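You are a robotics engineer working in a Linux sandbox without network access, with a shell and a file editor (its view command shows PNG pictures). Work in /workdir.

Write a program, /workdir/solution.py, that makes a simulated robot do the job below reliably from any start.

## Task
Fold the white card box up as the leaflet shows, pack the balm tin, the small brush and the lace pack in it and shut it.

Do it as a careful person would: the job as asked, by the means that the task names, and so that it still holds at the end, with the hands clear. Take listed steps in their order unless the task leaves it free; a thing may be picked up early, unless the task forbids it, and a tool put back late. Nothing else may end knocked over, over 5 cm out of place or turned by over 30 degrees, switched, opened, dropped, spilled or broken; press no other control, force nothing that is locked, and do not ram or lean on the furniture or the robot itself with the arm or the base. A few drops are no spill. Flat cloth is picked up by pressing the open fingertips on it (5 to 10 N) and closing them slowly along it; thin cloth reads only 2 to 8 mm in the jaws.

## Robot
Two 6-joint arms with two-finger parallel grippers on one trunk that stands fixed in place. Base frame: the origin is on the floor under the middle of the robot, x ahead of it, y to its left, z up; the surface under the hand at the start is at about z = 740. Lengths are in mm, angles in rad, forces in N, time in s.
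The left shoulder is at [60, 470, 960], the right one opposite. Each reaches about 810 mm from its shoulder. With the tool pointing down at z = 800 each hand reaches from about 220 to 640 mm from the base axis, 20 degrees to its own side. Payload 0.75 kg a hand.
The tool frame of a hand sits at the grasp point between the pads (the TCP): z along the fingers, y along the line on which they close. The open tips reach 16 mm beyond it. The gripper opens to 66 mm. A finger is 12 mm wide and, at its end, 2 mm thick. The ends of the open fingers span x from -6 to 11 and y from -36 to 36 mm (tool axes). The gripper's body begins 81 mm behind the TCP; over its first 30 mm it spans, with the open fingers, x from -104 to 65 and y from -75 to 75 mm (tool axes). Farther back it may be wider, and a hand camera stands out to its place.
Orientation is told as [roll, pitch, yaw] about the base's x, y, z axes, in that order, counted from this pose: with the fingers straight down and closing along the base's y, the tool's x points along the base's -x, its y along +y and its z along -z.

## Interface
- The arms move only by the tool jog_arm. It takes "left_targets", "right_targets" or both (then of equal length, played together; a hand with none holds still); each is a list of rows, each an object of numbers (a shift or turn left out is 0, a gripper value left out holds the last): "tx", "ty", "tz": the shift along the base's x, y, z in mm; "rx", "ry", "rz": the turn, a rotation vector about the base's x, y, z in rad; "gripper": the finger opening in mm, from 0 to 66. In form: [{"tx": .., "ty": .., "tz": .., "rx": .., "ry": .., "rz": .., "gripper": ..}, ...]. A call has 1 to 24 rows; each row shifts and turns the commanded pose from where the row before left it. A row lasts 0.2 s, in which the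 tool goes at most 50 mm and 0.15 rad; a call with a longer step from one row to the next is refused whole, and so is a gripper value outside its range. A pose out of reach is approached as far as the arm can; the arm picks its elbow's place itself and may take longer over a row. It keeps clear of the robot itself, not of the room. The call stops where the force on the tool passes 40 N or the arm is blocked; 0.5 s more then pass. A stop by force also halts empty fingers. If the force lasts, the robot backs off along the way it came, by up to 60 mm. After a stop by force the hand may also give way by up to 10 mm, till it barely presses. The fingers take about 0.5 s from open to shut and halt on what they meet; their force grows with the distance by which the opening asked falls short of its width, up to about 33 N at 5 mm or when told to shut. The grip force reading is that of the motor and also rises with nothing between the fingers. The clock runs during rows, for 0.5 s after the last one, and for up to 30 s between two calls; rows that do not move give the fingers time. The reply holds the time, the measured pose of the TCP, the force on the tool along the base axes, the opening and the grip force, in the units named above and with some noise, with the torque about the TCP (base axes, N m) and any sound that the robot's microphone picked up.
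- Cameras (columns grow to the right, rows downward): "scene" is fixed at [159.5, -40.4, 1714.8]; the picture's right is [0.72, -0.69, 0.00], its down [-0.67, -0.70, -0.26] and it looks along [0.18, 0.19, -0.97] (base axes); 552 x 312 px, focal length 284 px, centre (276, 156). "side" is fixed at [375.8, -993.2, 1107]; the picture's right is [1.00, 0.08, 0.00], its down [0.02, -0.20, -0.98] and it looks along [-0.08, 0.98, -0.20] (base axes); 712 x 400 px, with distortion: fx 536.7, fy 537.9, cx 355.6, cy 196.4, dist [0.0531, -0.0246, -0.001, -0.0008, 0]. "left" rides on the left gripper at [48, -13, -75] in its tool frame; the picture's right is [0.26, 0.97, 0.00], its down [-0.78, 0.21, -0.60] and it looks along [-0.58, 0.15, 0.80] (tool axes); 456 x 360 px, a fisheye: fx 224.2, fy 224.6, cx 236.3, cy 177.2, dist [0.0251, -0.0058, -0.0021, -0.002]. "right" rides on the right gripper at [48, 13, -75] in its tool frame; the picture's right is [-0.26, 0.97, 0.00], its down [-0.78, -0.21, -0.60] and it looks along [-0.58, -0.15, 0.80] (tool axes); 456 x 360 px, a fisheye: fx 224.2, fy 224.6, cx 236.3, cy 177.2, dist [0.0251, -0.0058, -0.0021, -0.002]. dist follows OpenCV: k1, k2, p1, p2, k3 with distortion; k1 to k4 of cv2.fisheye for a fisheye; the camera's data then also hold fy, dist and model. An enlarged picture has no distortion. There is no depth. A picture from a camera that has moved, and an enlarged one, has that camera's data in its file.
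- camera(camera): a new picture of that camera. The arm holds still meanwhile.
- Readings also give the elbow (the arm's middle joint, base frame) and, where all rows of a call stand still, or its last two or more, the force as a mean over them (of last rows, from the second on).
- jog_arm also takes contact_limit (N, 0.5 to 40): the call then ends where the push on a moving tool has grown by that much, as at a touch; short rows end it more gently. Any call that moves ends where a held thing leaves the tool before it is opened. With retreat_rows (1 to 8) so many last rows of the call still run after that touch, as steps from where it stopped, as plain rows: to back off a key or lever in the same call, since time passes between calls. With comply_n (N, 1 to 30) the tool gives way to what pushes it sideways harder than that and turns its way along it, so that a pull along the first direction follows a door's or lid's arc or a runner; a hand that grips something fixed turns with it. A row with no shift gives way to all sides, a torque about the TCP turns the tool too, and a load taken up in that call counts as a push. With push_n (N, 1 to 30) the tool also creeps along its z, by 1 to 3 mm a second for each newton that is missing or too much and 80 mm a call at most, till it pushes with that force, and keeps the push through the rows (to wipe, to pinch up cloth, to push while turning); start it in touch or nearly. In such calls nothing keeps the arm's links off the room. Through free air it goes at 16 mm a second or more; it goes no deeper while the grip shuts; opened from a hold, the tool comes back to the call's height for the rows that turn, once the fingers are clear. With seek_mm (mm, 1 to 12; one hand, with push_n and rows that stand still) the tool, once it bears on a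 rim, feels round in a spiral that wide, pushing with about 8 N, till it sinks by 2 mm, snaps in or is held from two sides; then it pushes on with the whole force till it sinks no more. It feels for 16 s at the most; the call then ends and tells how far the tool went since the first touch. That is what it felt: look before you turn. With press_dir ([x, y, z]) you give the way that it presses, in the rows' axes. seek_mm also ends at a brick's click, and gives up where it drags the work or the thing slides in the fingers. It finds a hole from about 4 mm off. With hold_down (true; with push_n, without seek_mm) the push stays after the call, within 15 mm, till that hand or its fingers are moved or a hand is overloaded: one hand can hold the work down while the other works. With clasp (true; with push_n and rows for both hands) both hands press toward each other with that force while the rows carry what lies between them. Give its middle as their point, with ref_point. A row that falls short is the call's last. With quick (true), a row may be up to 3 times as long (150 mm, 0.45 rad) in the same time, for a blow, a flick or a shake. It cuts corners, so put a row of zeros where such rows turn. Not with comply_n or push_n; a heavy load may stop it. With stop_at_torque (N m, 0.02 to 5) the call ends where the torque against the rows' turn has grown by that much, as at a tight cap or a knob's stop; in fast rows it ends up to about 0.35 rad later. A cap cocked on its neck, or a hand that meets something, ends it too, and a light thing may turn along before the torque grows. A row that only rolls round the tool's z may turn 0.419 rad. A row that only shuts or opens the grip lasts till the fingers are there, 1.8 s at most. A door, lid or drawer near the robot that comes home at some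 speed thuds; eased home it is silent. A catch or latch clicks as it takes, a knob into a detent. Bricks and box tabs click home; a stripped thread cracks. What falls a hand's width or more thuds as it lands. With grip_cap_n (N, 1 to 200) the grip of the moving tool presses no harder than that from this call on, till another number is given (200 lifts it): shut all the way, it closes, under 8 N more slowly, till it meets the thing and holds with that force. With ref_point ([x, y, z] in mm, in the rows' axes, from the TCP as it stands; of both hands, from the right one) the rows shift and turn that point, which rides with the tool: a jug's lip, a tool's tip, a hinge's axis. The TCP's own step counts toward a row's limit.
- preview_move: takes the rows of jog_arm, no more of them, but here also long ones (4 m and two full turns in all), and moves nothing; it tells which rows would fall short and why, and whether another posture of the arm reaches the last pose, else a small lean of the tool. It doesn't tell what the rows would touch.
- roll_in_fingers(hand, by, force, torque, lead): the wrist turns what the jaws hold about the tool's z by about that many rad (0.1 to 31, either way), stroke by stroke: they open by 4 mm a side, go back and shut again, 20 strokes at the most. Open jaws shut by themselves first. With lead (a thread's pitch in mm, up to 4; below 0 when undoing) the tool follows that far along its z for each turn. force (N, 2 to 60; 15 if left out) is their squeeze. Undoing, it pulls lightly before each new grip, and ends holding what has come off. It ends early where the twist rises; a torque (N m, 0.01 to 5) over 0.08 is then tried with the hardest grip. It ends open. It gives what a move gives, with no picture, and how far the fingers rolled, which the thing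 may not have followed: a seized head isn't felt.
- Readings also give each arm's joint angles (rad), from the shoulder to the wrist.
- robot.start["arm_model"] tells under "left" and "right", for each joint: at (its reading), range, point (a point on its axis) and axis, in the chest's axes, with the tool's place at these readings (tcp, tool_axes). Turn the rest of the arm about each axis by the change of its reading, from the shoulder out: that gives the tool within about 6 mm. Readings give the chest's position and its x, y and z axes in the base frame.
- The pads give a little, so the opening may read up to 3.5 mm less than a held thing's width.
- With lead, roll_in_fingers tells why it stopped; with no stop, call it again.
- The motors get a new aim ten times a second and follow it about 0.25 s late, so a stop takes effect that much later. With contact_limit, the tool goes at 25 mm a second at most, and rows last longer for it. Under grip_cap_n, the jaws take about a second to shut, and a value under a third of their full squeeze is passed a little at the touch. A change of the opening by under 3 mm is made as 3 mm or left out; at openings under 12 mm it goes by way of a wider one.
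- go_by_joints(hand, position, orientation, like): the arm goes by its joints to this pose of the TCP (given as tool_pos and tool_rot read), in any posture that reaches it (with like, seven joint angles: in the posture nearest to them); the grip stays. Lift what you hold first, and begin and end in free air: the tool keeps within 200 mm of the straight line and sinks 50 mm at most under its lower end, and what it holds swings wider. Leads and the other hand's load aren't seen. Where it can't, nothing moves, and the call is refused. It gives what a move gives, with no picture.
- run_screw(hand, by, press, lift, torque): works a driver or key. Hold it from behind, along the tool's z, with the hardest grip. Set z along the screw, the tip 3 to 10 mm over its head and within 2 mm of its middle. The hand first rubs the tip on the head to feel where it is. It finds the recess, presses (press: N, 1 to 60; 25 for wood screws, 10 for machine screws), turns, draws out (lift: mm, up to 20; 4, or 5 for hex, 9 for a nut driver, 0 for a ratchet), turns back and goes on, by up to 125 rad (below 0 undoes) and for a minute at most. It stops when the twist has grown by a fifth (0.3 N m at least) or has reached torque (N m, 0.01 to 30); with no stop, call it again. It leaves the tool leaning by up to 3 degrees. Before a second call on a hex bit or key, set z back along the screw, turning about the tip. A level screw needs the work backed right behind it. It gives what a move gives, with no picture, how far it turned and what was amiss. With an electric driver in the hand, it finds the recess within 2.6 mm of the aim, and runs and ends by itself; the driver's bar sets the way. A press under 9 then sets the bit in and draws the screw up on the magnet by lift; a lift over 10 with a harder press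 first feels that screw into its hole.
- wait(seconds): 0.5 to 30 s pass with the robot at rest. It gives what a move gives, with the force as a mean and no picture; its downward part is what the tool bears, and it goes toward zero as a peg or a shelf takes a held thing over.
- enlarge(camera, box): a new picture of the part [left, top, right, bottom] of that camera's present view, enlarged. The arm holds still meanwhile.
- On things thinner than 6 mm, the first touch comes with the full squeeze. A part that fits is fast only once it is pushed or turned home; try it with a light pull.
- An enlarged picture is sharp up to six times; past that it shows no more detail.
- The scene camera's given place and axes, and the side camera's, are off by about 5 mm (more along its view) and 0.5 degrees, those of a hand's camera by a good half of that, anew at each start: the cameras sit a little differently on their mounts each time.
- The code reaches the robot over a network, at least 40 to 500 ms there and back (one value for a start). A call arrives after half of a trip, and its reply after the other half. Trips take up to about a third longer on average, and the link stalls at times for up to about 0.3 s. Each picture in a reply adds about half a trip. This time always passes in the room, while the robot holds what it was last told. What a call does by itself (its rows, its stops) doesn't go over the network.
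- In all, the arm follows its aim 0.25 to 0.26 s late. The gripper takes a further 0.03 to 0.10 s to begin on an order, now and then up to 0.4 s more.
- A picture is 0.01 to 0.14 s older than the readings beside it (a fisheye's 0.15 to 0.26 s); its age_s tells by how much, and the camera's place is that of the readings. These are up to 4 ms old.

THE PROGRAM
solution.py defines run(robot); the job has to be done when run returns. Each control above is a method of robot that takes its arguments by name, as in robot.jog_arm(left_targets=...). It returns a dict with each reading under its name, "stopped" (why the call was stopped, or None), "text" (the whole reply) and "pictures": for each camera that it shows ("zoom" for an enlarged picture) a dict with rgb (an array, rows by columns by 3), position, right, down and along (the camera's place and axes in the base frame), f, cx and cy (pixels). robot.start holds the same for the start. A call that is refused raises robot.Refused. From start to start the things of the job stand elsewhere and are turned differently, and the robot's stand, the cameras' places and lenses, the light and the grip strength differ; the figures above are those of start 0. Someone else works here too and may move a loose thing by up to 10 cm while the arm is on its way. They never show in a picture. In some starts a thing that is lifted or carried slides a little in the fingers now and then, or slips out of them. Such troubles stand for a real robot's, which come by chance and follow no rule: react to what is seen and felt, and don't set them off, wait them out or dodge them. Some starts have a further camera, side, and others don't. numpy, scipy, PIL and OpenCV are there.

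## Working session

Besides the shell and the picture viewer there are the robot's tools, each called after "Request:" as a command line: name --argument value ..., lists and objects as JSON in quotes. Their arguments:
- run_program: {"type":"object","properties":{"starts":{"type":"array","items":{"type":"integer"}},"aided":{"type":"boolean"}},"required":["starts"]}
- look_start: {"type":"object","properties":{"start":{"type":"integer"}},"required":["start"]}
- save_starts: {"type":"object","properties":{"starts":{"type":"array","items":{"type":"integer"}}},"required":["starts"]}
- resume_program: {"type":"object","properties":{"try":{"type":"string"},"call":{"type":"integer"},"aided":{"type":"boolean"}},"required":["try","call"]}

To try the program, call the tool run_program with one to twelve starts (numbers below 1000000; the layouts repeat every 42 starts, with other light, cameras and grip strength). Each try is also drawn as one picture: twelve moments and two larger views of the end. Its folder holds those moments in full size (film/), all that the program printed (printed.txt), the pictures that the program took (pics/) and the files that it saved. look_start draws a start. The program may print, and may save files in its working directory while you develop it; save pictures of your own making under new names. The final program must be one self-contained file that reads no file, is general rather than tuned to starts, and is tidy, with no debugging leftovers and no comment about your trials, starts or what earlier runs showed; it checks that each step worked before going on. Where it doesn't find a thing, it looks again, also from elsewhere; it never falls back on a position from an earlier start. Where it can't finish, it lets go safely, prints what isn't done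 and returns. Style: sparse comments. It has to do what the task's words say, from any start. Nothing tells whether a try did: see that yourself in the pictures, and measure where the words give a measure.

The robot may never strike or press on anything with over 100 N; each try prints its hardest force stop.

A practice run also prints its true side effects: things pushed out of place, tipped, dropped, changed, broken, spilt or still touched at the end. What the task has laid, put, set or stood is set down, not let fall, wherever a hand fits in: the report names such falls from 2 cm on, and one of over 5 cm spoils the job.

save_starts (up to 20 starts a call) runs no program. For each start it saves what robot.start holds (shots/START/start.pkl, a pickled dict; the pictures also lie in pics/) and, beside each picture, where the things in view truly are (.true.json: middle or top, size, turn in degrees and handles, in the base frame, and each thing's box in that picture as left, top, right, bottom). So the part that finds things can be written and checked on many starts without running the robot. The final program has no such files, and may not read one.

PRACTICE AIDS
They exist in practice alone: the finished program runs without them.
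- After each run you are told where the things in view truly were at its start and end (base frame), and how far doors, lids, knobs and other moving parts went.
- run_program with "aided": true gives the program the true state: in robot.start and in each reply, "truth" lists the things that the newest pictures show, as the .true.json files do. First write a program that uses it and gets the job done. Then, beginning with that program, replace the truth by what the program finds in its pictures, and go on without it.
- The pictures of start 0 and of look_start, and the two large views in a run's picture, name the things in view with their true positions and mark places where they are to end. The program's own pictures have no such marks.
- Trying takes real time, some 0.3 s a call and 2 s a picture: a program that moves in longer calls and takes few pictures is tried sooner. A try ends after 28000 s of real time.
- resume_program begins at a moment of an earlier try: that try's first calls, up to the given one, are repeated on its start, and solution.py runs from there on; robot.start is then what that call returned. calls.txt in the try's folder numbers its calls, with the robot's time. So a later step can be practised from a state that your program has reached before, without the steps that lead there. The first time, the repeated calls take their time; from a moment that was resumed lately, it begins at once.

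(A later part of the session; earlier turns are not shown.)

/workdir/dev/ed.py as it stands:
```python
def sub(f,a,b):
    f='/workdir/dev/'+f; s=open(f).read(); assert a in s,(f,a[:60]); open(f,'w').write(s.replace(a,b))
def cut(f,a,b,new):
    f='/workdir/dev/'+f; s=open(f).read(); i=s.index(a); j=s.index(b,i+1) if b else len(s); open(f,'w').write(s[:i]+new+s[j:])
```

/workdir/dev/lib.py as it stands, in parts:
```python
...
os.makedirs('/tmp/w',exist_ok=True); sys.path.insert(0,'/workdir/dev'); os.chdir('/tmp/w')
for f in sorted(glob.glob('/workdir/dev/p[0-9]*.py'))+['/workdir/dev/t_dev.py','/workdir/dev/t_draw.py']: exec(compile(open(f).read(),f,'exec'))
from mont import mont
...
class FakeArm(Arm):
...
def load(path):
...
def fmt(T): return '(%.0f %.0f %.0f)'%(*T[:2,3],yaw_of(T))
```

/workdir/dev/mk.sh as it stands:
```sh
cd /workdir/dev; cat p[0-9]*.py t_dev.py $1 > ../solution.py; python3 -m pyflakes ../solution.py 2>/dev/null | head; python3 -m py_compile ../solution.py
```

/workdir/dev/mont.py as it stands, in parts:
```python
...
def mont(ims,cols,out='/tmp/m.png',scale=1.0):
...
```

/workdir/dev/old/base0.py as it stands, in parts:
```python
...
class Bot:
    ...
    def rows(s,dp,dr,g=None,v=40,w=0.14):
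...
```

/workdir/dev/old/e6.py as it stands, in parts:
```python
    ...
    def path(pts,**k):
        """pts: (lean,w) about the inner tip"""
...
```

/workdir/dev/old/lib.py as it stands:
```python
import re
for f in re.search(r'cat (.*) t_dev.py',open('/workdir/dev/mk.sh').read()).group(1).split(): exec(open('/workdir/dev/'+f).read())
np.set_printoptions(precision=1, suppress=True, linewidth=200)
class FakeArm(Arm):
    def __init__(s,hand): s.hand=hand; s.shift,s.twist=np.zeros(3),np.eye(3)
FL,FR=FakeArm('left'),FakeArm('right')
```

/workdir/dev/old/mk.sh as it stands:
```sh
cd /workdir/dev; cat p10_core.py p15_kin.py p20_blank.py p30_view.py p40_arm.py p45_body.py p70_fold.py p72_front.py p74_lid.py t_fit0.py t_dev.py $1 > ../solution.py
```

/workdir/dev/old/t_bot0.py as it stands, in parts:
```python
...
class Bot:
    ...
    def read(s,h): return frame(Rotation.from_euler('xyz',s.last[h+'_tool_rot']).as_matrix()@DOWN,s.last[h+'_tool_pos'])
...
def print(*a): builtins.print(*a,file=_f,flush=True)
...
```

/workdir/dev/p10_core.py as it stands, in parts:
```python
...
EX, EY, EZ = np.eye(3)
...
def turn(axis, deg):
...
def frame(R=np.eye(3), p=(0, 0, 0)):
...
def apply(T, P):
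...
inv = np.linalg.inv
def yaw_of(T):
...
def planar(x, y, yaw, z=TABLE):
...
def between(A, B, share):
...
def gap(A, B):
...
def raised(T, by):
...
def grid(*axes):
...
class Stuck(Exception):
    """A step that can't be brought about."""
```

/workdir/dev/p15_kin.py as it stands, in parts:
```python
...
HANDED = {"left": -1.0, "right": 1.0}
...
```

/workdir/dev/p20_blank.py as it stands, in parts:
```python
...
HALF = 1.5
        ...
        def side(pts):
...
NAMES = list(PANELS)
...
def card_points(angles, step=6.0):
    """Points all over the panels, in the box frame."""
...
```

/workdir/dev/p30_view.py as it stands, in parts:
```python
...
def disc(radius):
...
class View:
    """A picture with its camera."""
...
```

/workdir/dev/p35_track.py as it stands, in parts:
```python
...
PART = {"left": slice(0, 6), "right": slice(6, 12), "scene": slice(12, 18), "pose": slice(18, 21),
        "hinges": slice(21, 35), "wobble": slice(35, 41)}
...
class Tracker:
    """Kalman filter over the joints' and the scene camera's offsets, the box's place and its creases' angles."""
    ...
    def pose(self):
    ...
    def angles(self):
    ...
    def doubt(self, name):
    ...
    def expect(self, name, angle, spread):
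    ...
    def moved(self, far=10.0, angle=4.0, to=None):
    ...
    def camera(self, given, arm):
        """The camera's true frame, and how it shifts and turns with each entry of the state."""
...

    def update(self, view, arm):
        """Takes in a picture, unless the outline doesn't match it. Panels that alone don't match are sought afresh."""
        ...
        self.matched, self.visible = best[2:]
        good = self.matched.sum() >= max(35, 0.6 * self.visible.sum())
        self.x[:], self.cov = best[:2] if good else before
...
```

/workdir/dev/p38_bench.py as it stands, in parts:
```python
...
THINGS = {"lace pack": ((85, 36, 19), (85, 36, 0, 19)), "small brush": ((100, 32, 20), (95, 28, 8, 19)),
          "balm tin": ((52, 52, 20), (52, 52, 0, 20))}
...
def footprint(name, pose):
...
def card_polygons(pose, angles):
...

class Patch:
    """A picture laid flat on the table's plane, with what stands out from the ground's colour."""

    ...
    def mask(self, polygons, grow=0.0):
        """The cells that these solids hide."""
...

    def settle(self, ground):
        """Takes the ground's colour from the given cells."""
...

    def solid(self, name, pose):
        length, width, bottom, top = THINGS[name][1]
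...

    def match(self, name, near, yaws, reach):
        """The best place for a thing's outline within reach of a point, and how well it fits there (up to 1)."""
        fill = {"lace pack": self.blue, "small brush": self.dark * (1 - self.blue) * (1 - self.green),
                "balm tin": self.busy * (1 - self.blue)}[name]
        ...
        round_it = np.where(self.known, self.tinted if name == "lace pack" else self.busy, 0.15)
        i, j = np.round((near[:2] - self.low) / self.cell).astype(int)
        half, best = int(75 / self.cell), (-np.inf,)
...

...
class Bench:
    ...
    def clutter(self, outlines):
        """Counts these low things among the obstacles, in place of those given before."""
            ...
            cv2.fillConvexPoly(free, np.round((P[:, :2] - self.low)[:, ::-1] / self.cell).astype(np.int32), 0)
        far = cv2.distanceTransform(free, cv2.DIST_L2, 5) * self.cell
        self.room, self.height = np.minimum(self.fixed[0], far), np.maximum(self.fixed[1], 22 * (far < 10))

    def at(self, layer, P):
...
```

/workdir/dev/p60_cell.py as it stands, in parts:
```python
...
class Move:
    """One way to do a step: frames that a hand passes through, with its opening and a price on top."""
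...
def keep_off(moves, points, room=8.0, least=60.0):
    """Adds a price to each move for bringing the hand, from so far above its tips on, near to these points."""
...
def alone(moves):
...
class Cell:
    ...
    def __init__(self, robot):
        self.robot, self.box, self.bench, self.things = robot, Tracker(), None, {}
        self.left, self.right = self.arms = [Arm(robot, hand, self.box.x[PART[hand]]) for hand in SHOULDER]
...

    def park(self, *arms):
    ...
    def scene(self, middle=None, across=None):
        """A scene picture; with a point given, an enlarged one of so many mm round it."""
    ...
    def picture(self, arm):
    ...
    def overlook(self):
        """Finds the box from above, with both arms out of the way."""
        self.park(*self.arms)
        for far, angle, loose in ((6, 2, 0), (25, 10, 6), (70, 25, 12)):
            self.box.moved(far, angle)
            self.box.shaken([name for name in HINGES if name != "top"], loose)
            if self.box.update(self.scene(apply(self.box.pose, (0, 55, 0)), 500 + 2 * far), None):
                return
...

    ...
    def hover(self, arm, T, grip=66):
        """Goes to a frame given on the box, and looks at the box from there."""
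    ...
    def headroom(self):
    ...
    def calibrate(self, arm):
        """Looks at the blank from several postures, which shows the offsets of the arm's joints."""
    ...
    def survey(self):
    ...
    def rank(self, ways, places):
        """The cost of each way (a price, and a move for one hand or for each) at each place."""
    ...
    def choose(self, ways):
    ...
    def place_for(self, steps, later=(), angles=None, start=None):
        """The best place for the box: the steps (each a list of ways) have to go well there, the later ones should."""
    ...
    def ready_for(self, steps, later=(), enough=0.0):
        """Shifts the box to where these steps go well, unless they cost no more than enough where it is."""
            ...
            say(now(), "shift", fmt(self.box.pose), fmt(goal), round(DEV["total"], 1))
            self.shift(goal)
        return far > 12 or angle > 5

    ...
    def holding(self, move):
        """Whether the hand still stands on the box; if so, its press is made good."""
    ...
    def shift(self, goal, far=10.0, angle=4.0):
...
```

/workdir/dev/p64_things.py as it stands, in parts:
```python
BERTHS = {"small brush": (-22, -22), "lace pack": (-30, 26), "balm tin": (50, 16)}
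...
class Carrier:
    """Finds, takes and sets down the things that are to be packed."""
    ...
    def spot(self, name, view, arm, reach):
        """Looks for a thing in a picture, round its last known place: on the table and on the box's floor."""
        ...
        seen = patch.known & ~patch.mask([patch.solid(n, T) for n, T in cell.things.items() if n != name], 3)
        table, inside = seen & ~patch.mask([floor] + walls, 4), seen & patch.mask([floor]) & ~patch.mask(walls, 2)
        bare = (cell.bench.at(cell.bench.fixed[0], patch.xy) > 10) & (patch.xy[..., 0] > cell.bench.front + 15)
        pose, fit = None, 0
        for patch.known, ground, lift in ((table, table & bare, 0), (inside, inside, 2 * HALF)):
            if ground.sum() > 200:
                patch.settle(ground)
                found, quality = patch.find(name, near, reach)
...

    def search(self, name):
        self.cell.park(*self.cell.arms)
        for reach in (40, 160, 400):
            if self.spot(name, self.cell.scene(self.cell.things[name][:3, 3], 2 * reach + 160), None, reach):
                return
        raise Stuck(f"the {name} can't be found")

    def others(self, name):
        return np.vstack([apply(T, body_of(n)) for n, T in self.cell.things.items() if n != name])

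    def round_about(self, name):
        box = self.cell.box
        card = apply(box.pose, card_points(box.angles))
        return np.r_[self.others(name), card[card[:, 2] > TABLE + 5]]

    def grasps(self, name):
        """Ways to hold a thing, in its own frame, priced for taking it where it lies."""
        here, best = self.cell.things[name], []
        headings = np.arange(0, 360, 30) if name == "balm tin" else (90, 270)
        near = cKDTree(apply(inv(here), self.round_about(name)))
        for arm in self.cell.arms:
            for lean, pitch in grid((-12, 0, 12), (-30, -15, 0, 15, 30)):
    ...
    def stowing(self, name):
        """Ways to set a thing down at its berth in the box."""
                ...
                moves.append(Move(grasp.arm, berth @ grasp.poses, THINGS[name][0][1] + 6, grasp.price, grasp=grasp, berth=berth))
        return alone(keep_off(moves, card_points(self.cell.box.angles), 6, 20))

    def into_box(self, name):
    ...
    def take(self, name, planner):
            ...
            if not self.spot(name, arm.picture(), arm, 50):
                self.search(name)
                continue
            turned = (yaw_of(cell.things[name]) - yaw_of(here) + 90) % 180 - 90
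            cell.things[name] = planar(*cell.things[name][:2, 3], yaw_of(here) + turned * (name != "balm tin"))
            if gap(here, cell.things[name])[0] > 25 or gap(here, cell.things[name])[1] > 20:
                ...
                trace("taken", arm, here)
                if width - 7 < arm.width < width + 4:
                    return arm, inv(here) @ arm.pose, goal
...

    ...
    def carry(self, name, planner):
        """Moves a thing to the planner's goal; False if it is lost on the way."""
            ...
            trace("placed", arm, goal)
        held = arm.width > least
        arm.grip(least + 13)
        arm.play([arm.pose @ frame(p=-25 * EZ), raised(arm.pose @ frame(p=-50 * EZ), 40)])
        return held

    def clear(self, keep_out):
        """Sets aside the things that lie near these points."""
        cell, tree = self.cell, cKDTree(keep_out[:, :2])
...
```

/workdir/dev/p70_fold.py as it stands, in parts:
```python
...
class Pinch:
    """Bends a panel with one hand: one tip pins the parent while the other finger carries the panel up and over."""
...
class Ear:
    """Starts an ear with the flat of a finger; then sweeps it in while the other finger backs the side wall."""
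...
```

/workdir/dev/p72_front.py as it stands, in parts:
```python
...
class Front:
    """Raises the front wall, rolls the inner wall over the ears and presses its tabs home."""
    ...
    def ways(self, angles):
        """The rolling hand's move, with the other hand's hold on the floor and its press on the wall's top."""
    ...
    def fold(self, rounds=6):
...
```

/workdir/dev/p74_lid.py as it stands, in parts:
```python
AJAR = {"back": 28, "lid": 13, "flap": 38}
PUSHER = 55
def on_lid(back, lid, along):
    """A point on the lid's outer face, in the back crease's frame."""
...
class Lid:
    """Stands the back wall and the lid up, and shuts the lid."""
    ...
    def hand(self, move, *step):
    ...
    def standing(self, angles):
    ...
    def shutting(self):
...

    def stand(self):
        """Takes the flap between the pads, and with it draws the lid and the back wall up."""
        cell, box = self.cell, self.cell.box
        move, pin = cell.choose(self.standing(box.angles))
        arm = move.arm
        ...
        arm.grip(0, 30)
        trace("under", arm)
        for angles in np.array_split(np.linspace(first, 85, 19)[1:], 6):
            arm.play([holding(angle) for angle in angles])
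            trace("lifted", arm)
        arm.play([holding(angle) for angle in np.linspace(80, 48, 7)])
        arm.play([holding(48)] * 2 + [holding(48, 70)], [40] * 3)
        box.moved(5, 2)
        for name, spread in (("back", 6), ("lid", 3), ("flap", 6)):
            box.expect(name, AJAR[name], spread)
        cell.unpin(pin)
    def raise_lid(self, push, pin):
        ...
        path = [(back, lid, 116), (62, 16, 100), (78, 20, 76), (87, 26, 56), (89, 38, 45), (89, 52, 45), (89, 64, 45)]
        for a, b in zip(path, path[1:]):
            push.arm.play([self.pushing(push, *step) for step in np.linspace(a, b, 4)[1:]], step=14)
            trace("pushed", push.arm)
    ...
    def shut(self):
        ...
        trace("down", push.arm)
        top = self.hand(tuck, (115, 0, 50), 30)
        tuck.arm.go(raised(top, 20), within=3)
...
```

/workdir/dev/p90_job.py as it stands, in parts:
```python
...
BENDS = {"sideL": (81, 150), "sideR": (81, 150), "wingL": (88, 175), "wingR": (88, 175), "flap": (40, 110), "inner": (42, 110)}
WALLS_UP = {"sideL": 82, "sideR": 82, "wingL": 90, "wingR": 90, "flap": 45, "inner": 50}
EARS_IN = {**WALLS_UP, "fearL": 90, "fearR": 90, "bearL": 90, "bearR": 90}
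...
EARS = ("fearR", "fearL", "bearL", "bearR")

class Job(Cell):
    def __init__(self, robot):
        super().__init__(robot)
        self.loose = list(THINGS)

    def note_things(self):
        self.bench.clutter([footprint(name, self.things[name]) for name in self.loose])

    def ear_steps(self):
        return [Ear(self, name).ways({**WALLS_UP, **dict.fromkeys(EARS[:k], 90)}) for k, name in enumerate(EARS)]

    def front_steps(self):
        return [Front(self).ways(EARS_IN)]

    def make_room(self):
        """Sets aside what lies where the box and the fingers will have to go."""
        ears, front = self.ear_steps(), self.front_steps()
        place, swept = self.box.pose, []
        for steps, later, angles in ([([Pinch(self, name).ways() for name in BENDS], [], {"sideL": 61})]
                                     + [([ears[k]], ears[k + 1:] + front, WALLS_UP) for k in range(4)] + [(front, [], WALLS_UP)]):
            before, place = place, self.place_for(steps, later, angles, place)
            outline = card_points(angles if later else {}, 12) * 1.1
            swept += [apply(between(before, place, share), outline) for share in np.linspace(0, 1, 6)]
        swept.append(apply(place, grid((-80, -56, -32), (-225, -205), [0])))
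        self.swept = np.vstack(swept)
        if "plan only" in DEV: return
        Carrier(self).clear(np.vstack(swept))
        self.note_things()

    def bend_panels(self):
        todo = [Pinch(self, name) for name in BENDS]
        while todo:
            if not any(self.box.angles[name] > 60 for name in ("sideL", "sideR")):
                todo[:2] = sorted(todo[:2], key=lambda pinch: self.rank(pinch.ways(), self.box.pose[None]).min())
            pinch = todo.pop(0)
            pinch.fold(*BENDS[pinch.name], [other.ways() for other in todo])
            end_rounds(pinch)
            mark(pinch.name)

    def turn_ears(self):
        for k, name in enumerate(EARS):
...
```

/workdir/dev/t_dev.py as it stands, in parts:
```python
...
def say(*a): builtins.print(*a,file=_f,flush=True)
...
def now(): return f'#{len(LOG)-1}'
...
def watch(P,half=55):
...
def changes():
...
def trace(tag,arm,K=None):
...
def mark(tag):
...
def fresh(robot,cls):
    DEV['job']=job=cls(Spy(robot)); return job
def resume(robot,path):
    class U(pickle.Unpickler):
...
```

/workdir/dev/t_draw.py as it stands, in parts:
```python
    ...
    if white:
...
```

```bash
cd /workdir/dev; cat > d12.py <<'EOF'
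exec(open('lib.py').read())
j=load('054_start12/mark_packed.pkl')['job']; C=Carrier(j); L=pickle.load(open('/workdir/runs/054_start12/log.pkl','rb')); rows=[]
for i in (159,162):
    r=L[i][1]; v=View(list(r['pictures'].values())[0]); a=r['fit'][2]; arm=None; j.box.x[:]=r['fit'][1]
    if a: arm=FakeArm(a[0],j.box.x[PART[a[0]]]); arm.joints,arm.lens,arm.mount=a[1:]
    c=j.box.pose[:2,3]; p=Patch(v,j.box.camera(v.pose,arm)[0],c-125,c+125,1.1); floor,*walls=card_polygons(j.box.pose,j.box.angles)
    p.known=p.known&p.mask([floor])&~p.mask(walls,2); p.settle(p.known); h=p.hue-np.median(p.hue[p.known],0)
    rows.append(np.hstack([np.where(p.known,x,0.3) for x in (p.grey/p.grey.max(),0.5+h[...,0]/2,0.5+h[...,1]*2,p.dark,p.tinted)]))
cv2.imwrite('/tmp/m.png',(np.vstack(rows).clip(0,1)*255).astype(np.uint8))
EOF
python3 d12.py
```

```text
(no output)
```

View /tmp/m.png

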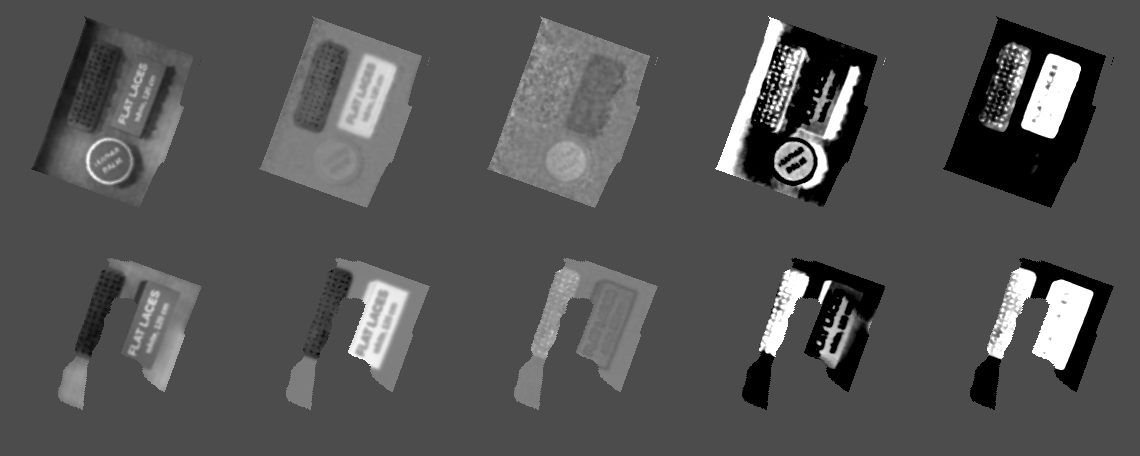

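```bash
cd /workdir/dev; cat > /tmp/ed1.py <<'EOF'
exec(open('/workdir/dev/ed.py').read())
cut('p38_bench.py','    def settle(self','    def solid(self','''    def on_table(self, ground):
        """Takes the wood's colour from the given cells; notes what speaks for each thing within and against it around."""
        cool, green = np.moveaxis(self.hue - np.median(self.hue[ground & self.known], 0), -1, 0)
        level = cv2.morphologyEx(cv2.blur(self.grey, (3, 3)), cv2.MORPH_CLOSE, disc(26 / self.cell))
        dark, blue = ramp(self.grey / (level + 1), 0.82, 0.52), ramp(cool, 0.47, 0.57) * (green < 0.04)
        tinted = ramp(np.hypot(np.where(cool > 0, cool, cool / 2), green), 0.13, 0.27)
        self.green, self.busy = ramp(green, 0.1, 0.2) * (cool > 0.2), np.maximum(tinted, dark)
        self.cues = {"lace pack": (blue, tinted), "small brush": (dark * (1 - blue) * (1 - self.green), self.busy),
                     "balm tin": (self.busy * (1 - blue), self.busy)}

    def on_card(self, ground):
        """The same inside the box, where shade tells nothing."""
        cool, green = np.moveaxis(cv2.blur(self.hue, (3, 3)) - np.median(self.hue[ground & self.known], 0), -1, 0)
        rim = ramp(self.grey / (cv2.morphologyEx(self.grey, cv2.MORPH_OPEN, disc(4 / self.cell)) + 1), 1.15, 1.3)
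        blue, warm = ramp(cool, 0.22, 0.36), ramp(cool, -0.14, -0.26)
        tin = np.maximum(ramp(cv2.blur(green, (5, 5)), 0.03, 0.07), rim) * (1 - blue) * (1 - warm)
        self.cues = {"lace pack": (blue, blue), "small brush": (warm, warm), "balm tin": (tin, tin)}

''')
cut('p38_bench.py','        fill = {"lace pack"','        i, j = np.round','''        fill, round_it = self.cues[name]
        fill = cv2.morphologyEx(fill.astype(np.float32), cv2.MORPH_CLOSE, disc(3.5 / self.cell))
        fill, round_it = np.where(self.known, fill, 0.4), np.where(self.known, round_it, 0.15)
''')
sub('p38_bench.py','class Patch:','''def ramp(x, none, full):
    return ((x - none) / (full - none)).clip(0, 1)


class Patch:''')
sub('p60_cell.py','patch.settle(','patch.on_table(')
sub('p64_things.py','''for patch.known, ground, lift in ((table, table & bare, 0), (inside, inside, 2 * HALF)):''','''for patch.known, ground, settle, lift in ((table, table & bare, patch.on_table, 0), (inside, inside, patch.on_card, 2 * HALF)):''')
sub('p64_things.py','patch.settle(ground)','settle(ground)')
sub('p38_bench.py','far = cv2.distanceTransform(free, cv2.DIST_L2, 5) * self.cell','far = cv2.distanceTransform(free, cv2.DIST_L2, 5).clip(0, 999) * self.cell')
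EOF
python3 /tmp/ed1.py; cat > d12.py <<'EOF'
exec(open('lib.py').read())
j=load('054_start12/mark_packed.pkl')['job']; C=Carrier(j); L=pickle.load(open('/workdir/runs/054_start12/log.pkl','rb')); DEV['both']=1; trace_thing=lambda *a:0
base=dict(j.things); print({n:fmt(T) for n,T in base.items()}); out=[]; say=lambda *a: out.append(' '.join(map(str,a[1:])))
for i in (45,82,159,162):
    r=L[i][1]; v=View(list(r['pictures'].values())[0]); a=r['fit'][2]; arm=None; j.box.x[:]=r['fit'][1]
    if a: arm=FakeArm(a[0],j.box.x[PART[a[0]]]); arm.joints,arm.lens,arm.mount=a[1:]
    for n in BERTHS:
        j.things={n:base[n]} if i<100 else dict(base); C.spot(n,v,arm,60)
    print(i,out[1::2]); out.clear()
EOF
python3 d12.py
```

```text
{'lace pack': '(323 65 160)', 'small brush': '(315 19 160)', 'balm tin': '(395 28 130)'}
45 ['3.0 (339 -36 160) 0.31', '3.0 (343 134 -8) 0.28', '3.0 (458 4 -8) 0.27']
82 ['3.0 (317 19 160) 0.87', '3.0 (335 127 168) 0.29', '3.0 (452 6 -8) 0.27']
159 ['3.0 (314 9 160) 0.80', '3.0 (323 59 160) 0.88', '3.0 (395 27 -8) 0.75']
162 ['3.0 (311 12 164) 0.70', '3.0 (322 62 158) 0.82', '3.0 (343 56 -8) 0.28']
```

```bash
cd /workdir/dev; cat > d12.py <<'EOF'
exec(open('lib.py').read())
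for run,mk in (('054_start12','packed'),('053_start12','stood')):
  for lid in (90,70):
    j=load(f'{run}/mark_{mk}.pkl')['job']; L=pickle.load(open(f'/workdir/runs/{run}/log.pkl','rb')); r=L[-1][1]; v=View(list(r['pictures'].values())[0]); b=j.box
    b.moved(12,4)
    for n,a,s in (('back',88,2),('lid',lid,8 if lid==90 else 1),('flap',88 if lid==90 else 60,2),('wingL',90,2),('wingR',90,2)): b.expect(n,a,s)
    ok=b.update(v,None); print(run,ok,b.matched.sum(),b.visible.sum(),fmt(b.pose),r['true']['tb'],{n:(round(b.angles[n]),round(b.doubt(n),1)) for n in ('back','lid','flap','wingL','wingR')},[(n,m,k) for n,m,k in zip(NAMES,b.matched,b.visible) if k])
    if lid==90 and mk=='packed': im=overlay(b,v,None)
mont([im,np.ascontiguousarray(v.rgb[:,:,::-1])],2,scale=1.2)
EOF
python3 d12.py | sed 's/np.int64//g; s/np.float64//g'
```

```text
054_start12 True 192 317 (341 20 -20) (329.0, 15.0, 741.0, -20.0, 0) {'back': (88, (1.9)), 'lid': (95, (3.5)), 'flap': (88, (2.0)), 'wingL': (90, (2.0)), 'wingR': (90, (2.0))} [('floor', (81), (114)), ('front', (46), (67)), ('top', (4), (4)), ('inner', (0), (7)), ('back', (0), (2)), ('lid', (34), (35)), ('sideR', (12), (48)), ('fearR', (3), (14)), ('bearR', (0), (3)), ('sideL', (9), (11)), ('fearL', (3), (12))]
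054_start12 True 202 296 (342 20 -20) (329.0, 15.0, 741.0, -20.0, 0) {'back': (88, (1.9)), 'lid': (70, (1.0)), 'flap': (85, (1.7)), 'wingL': (90, (2.0)), 'wingR': (90, (2.0))} [('floor', (45), (80)), ('front', (47), (61)), ('top', (0), (4)), ('inner', (1), (4)), ('back', (0), (4)), ('lid', (12), (28)), ('flap', (38), (38)), ('sideR', (31), (34)), ('bearR', (4), (6)), ('sideL', (24), (34)), ('fearL', (0), (1)), ('bearL', (0), (2))]
053_start12 True 177 267 (336 18 -20) (323.0, 16.0, 741.0, -21.0, 0) {'back': (88, (1.8)), 'lid': (90, (7.8)), 'flap': (88, (2.0)), 'wingL': (90, (2.0)), 'wingR': (90, (2.0))} [('floor', (32), (69)), ('front', (45), (58)), ('top', (0), (4)), ('inner', (0), (5)), ('back', (1), (2)), ('lid', (0), (5)), ('sideR', (35), (37)), ('fearR', (9), (9)), ('bearR', (14), (24)), ('sideL', (40), (43)), ('bearL', (1), (11))]
053_start12 True 196 296 (337 21 -20) (323.0, 16.0, 741.0, -21.0, 0) {'back': (88, (1.9)), 'lid': (70, (1.0)), 'flap': (85, (1.7)), 'wingL': (90, (2.0)), 'wingR': (90, (2.0))} [('floor', (40), (75)), ('front', (45), (58)), ('top', (0), (3)), ('inner', (1), (4)), ('back', (0), (4)), ('lid', (13), (31)), ('flap', (38), (38)), ('sideR', (34), (35)), ('bearR', (0), (2)), ('sideL', (21), (31)), ('bearL', (4), (15))]
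```

```bash
cd /workdir/dev; cat > /tmp/ed1.py <<'EOF'
exec(open('/workdir/dev/ed.py').read())
cut('p64_things.py','    def search(self','    def others(self','''    def search(self, name):
        """Looks for a thing from above in ever wider circles, then with the hands' cameras."""
        cell = self.cell
        cell.park(*cell.arms)
        for reach in (40, 160, 400):
            if self.spot(name, cell.scene(cell.things[name][:3, 3], 2 * reach + 160), None, reach):
                return True
        for arm in cell.arms:
            above = stance(planar(330, -130 * HANDED[arm.hand], -90), (0, 0, 260))
            arm.travel(arm.tipped(above), 66, cell.headroom(), 15)
            found = self.spot(name, arm.picture(), arm, 260)
            cell.park(arm)
            if found:
                return True
        return False

    def is_packed(self, name):
        x, y, _ = apply(inv(self.cell.box.pose), footprint(name, self.cell.things[name])).T
        return abs(x).max() < 85 and -54 < y.min() and y.max() < 68

''')
sub('p64_things.py','''        table, inside = seen & ~patch.mask([floor] + walls, 4), seen & patch.mask([floor]) & ~patch.mask(walls, 2)
        bare = (cell.bench.at(cell.bench.fixed[0], patch.xy) > 10) & (patch.xy[..., 0] > cell.bench.front + 15)
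''','''        room = cell.bench.at(cell.bench.fixed[0], patch.xy)
        table, inside = seen & (room > 0) & ~patch.mask([floor] + walls, 4), seen & patch.mask([floor]) & ~patch.mask(walls, 2)
        bare = (room > 10) & (patch.xy[..., 0] > cell.bench.front + 15)
''')
sub('p64_things.py','''                self.search(name)
                continue
''','''                if not self.search(name):
                    raise Stuck(f"the {name} can't be found")
                continue
''')
sub('p64_things.py','''cell.things[name] = planar(*cell.things[name][:2, 3], yaw_of(here) + turned * (name != "balm tin"))''',
'''cell.things[name] = frame(turn(EZ, yaw_of(here) + turned * (name != "balm tin")), cell.things[name][:3, 3])''')
sub('p64_things.py','if width - 7 < arm.width < width + 4:','if 12 < arm.width < width + 5:')
sub('p64_things.py','''        return alone(keep_off(moves, card_points(self.cell.box.angles), 6, 20))''','''        box = self.cell.box
        return alone(keep_off(keep_off(moves, card_points(box.angles), 6, 20), apply(inv(box.pose), self.others(name)), 3, 0))''')
sub('p64_things.py','''        held = arm.width > least
        arm.grip(least + 13)
''','''        held = arm.width > least
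        if not held:
            say(now(), "LOST", name)
            self.cell.things[name] = between(self.cell.things[name], arm.pose @ inv(T), 0.5) @ frame()
            self.cell.things[name] = planar(*self.cell.things[name][:2, 3], 0)
        arm.grip(least + 13)
''')
sub('p64_things.py','''            self.cell.things[name] = between(self.cell.things[name], arm.pose @ inv(T), 0.5) @ frame()
            self.cell.things[name] = planar(*self.cell.things[name][:2, 3], 0)
''','''            self.cell.things[name] = planar(*arm.pose[:2, 3], 0)
''')
sub('p35_track.py','def update(self, view, arm):','def update(self, view, arm, share=0.6):')
sub('p35_track.py','max(35, 0.6 * self.visible.sum())','max(35, (share - 0.1 * (self.angles["front"] > 80)) * self.visible.sum())')
sub('p60_cell.py','for far, angle, loose in ((6, 2, 0), (25, 10, 6), (70, 25, 12)):','for far, angle, loose, share in ((6, 2, 0, 0.6), (25, 10, 6, 0.6), (70, 25, 12, 0.6), (25, 10, 0, 0.5)):')
sub('p60_cell.py','500 + 2 * far), None):','500 + 2 * far), None, share):')

cut('p74_lid.py','''        top = self.hand(tuck, (115''',None,'''        self.seat(tuck)
        push.arm.play([push.arm.pose @ frame(p=-70 * EZ)])
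        tuck.arm.nudge(60 * EZ)
        trace("off", tuck.arm)

    def seat(self, move):
        top = self.hand(move, (115, 0, 50), 30)
        move.arm.go(raised(top, 20), 0, 3)
        move.arm.play([raised(top, 6)], step=5)
        move.arm.go(top, within=1.5, tries=3)
        trace("seated", move.arm)

    def angle_seen(self):
        """How far the lid is down, as seen from above and from the side."""
        cell, box = self.cell, self.cell.box
        cell.park(*cell.arms)
        box.moved(12, 4)
        for name, angle, spread in (("back", 88, 2), ("lid", 90, 3), ("flap", 88, 2)):
            box.expect(name, angle, spread)
        if box.update(cell.scene(box.pose[:3, 3], 420), None) and box.angles["lid"] > 60:
            views = [Move(arm, [stance(planar(0, -10, heading, 0), (0, 75, 115), lean)], 66, abs(lean) / 20)
                     for arm in cell.arms for heading, lean in grid((90, -90), (-20, 0, 20))]
            view, = cell.choose(alone(views))
            box.expect("lid", 86, 9)
            cell.hover(view.arm, view.poses[0])
        else:
            for name, angle in (("back", 45), ("lid", 45), ("flap", 55)):
                box.expect(name, angle, 18)
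            cell.overlook()
        return box.angles["back"] + box.angles["lid"] - 90

    def close(self, rounds=4):
        cell, down = self.cell, 0
        for _ in range(rounds):
            cell.ready_for([self.shutting()], enough=3)
            if down < 65:
                self.shut()
            else:
                _, move = cell.choose(self.shutting())
                cell.park(move.arm.other)
                move.arm.travel(self.hand(move, (115, 0, 125), 30), 0, cell.headroom())
                self.seat(move)
                move.arm.nudge(60 * EZ)
            down = self.angle_seen()
            say(now(), "lid seen %.0f ?%.1f" % (down, cell.box.doubt("lid")), changes())
            if down > 83:
                return
        raise Stuck("the lid doesn't stay shut")


''')
sub('p74_lid.py','''        for a, b in zip(path, path[1:]):
''','''        path = np.maximum(path, (back, lid, 0))
        for a, b in zip(path, path[1:]):
''')
sub('p74_lid.py','AJAR = {"back": 28, "lid": 13, "flap": 38}','AJAR = {"back": 27, "lid": 7, "flap": 44}')
sub('p74_lid.py','(("back", 6), ("lid", 3), ("flap", 6))','(("back", 3), ("lid", 8), ("flap", 8))')
sub('p74_lid.py','''    def stand(self):
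        """Takes the flap between the pads, and with it draws the lid and the back wall up."""
        cell, box = self.cell, self.cell.box
''','''    def stand(self, rounds=4):
        box = self.cell.box
        for _ in range(rounds):
            self.cell.ready_for([self.standing(box.angles)], [self.shutting()], 2)
            self.draw_up()
            self.cell.overlook()
            say(now(), "stood", *("%.0f" % box.angles[n] for n in AJAR), changes())
            if on_lid(box.angles["back"], box.angles["lid"], 133)[2] > 50:
                return
        raise Stuck("the lid doesn't come up")

    def draw_up(self):
        """Takes the flap between the pads, and with it draws the lid and the back wall up."""
        cell, box = self.cell, self.cell.box
''')
sub('p74_lid.py','''        trace("under", arm)
        for angles in np.array_split(np.linspace(first, 85, 19)[1:], 6):
            arm.play([holding(angle) for angle in angles])
            trace("lifted", arm)
''','''        trace("under", arm)
        for angles in np.array_split(np.linspace(first, 85, 19)[1:], 6):
            arm.play([holding(angle) for angle in angles])
            trace("lifted", arm)
        held = arm.width > 0.8
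''')
sub('p74_lid.py','box.expect(name, AJAR[name], spread)','box.expect(name, AJAR[name], spread if held else 15)')
cut('p90_job.py','class Job(Cell):',None,'''class Job(Cell):
    def __init__(self, robot):
        super().__init__(robot)
        self.loose, self.cleared = list(BERTHS), {}

    def note_things(self):
        self.bench.clutter([footprint(name, self.things[name]) for name in self.loose])

    def ear_steps(self):
        return [Ear(self, name).ways({**WALLS_UP, **dict.fromkeys(EARS[:k], 90)}) for k, name in enumerate(EARS)]

    def front_steps(self):
        return [Front(self).ways(EARS_IN)]

    def make_room(self, stage):
        """Sets aside what lies where the box and the fingers will have to go from this stage on."""
        for name in THINGS:
            Carrier(self).search(name)
        if not self.cleared or max(gap(T, self.things[name])[0] for name, T in self.cleared.items()) > 25:
            self.bench.clutter([])
            ears, front = self.ear_steps(), self.front_steps()
            stages = ([([Pinch(self, name).ways() for name in BENDS], [], {"sideL": 61})]
                      + [([ears[k]], ears[k + 1:] + front, WALLS_UP) for k in range(4)] + [(front, [], WALLS_UP)])
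            place, swept = self.box.pose, []
            for steps, later, angles in stages[stage:]:
                before, place = place, self.place_for(steps, later, angles, place)
                outline = card_points(angles if later else {}, 12) * 1.1
                swept += [apply(between(before, place, share), outline) for share in np.linspace(0, 1, 6)]
            swept.append(apply(place, grid((-80, -56, -32), (-225, -205), [0])))
            Carrier(self).clear(np.vstack(swept))
            self.cleared = dict(self.things)
        self.note_things()

    def look_round(self):
        self.survey()
        self.calibrate(self.right)
        self.park(self.right)
        mark("cal")

    def bend_panels(self):
        self.make_room(0)
        mark("room")
        todo = [Pinch(self, name) for name in BENDS]
        while todo:
            if not any(self.box.angles[name] > 60 for name in ("sideL", "sideR")):
                todo[:2] = sorted(todo[:2], key=lambda pinch: self.rank(pinch.ways(), self.box.pose[None]).min())
            pinch = todo.pop(0)
            wanted, peak = BENDS[pinch.name]
            reached = pinch.fold(wanted, peak, [other.ways() for other in todo])
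            end_rounds(pinch)
            if reached < wanted - 15:
                raise Stuck(f"the panel {pinch.name} doesn't stay up")
            mark(pinch.name)

    def turn_ears(self):
        self.make_room(1)
        for wanted in (86, 75):
            for k, name in enumerate(EARS):
                if self.box.angles[name] < wanted:
                    Ear(self, name).fold(86, self.ear_steps()[k + 1:] + self.front_steps())
                    mark(name)
            self.overlook()
        if min(self.box.angles[name] for name in EARS) < 55:
            raise Stuck("an ear doesn't stay in")

    def close_front(self):
        self.make_room(5)
        mark("ears")
        Front(self).fold()
        mark("front")

    def stand_lid(self):
        Lid(self).stand()
        mark("stood")

    def pack(self):
        carrier = Carrier(self)
        for _ in range(10):
            for name in BERTHS:
                carrier.search(name)
            self.loose = [name for name in BERTHS if not carrier.is_packed(name)]
            self.note_things()
            if not self.loose:
                mark("packed")
                return
            name = self.loose[0]
            self.ready_for([carrier.stowing(other) for other in self.loose], [Lid(self).shutting()] * 3, 7 * len(self.loose))
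            say(now(), name, "cost %.1f" % self.rank(carrier.stowing(name), self.box.pose[None]).min())
            if not carrier.carry(name, lambda: carrier.into_box(name)) and not carrier.search(name):
                raise Stuck(f"the {name} has slipped and can't be found")
            self.overlook()
            t = TRUE["things"].get(name); t and say(now(), name, apply(inv(TRUE["pose"]), t["centre"]), t["yaw"] - yaw_of(TRUE["pose"]))
        raise Stuck(f"the {self.loose[0]} doesn't lie in the box")

    def shut_lid(self):
        Lid(self).close()

    def let_go(self):
        """Sets down what a hand still holds, and takes both hands out of the way."""
        for arm in self.arms:
            try:
                if arm.squeeze > 8 and arm.width > 12:
                    arm.press(8, 200)
                arm.grip(min(66, arm.width + 14))
                arm.play([arm.pose @ frame(p=-50 * EZ)])
                self.park(arm)
            except (Stuck, self.robot.Refused) as trouble:
                print(f"The {arm.hand} hand isn't clear: {trouble}")


STEPS = ((Job.look_round, "find the blank and the things"), (Job.bend_panels, "fold up the side walls"),
         (Job.turn_ears, "turn the ears in"), (Job.close_front, "lock the front wall"), (Job.stand_lid, "raise the lid"),
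         (Job.pack, "pack the tin, the brush and the laces"), (Job.shut_lid, "shut the box"))


def work(job, first=0):
    for k, (step, _) in list(enumerate(STEPS))[first:]:
        try:
            step(job)
        except (Stuck, job.robot.Refused) as trouble:
            say(now(), "STUCK", trouble)
            job.let_go()
            print(f"Stopped: {trouble}. Not done: {'; '.join(what for _, what in STEPS[k:])}.")
            return
    job.park(*job.arms)
    print("The box is folded, packed and shut.")


''')
sub('p60_cell.py','''            self.shift(goal)
''','''            before = self.box.pose
            self.shift(goal)
            for name in set(self.things) - set(self.loose):
                self.things[name] = self.box.pose @ inv(before) @ self.things[name]
''')
sub('p60_cell.py','self.robot, self.box, self.bench, self.things = robot, Tracker(), None, {}','self.robot, self.box, self.bench, self.things, self.loose = robot, Tracker(), None, {}, list(THINGS)')
sub('p90_job.py','self.loose, self.cleared = list(BERTHS), {}','self.cleared = {}')
sub('t_dev.py','''    return job
def trace_thing''','''    job.__dict__.setdefault('cleared',dict(job.things))
    return job
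def finish(j):
    j.robot.wait(seconds=5); watch(j.box.pose[:3,3],90); DEV.pop('last',None)
    if TRUE['things']: say('END',changes(),*[apply(inv(TRUE['pose']),TRUE['things'][n]['centre']) for n in THINGS if n in TRUE['things']])
def trace_thing''')
EOF
python3 /tmp/ed1.py; cat > e2.py <<'EOF'
@guarded
def run(robot):
    j=fresh(robot,Job); DEV['cam']='scene'; DEV['show']=('squeezed','pinned','unpinned','tucked','left')
    work(j); finish(j)
EOF
sh mk.sh e2.py; python3 - <<'EOF'
exec(open('/workdir/dev/lib.py').read())
print(stance(planar(330,-130,-90),(0,0,260))[:3,:3].round(2), stance(planar(0,-10,90,0),(0,75,115)).round(1))
EOF
```

```text
[[ 1.  0.  0.]
 [ 0. -1.  0.]
 [ 0.  0. -1.]] [[ -1.   0.   0. -75.]
 [  0.   1.   0. -10.]
 [  0.   0.  -1. 115.]
 [  0.   0.   0.   1.]]
```

```bash
cd /workdir/dev; sed -i 's/planar(330, -130 \* HANDED\[arm.hand\], -90)/planar(350, -130 * HANDED[arm.hand], 90)/' p64_things.py; sh mk.sh e2.py; cat o.sh last.sh
```

```text
# usage: o.sh run_start [grep -v pattern]
grep -v -E "look [lrs] ok [0-9/]+ [-0-9 ]+(err -?[0-3] -?[0-3] -?[01]\.[0-9])? *$|${2:-zzzz}" /workdir/runs/$1/out.txt | cut -c1-${3:-150}
ls -d /workdir/runs/* | tail -1
```

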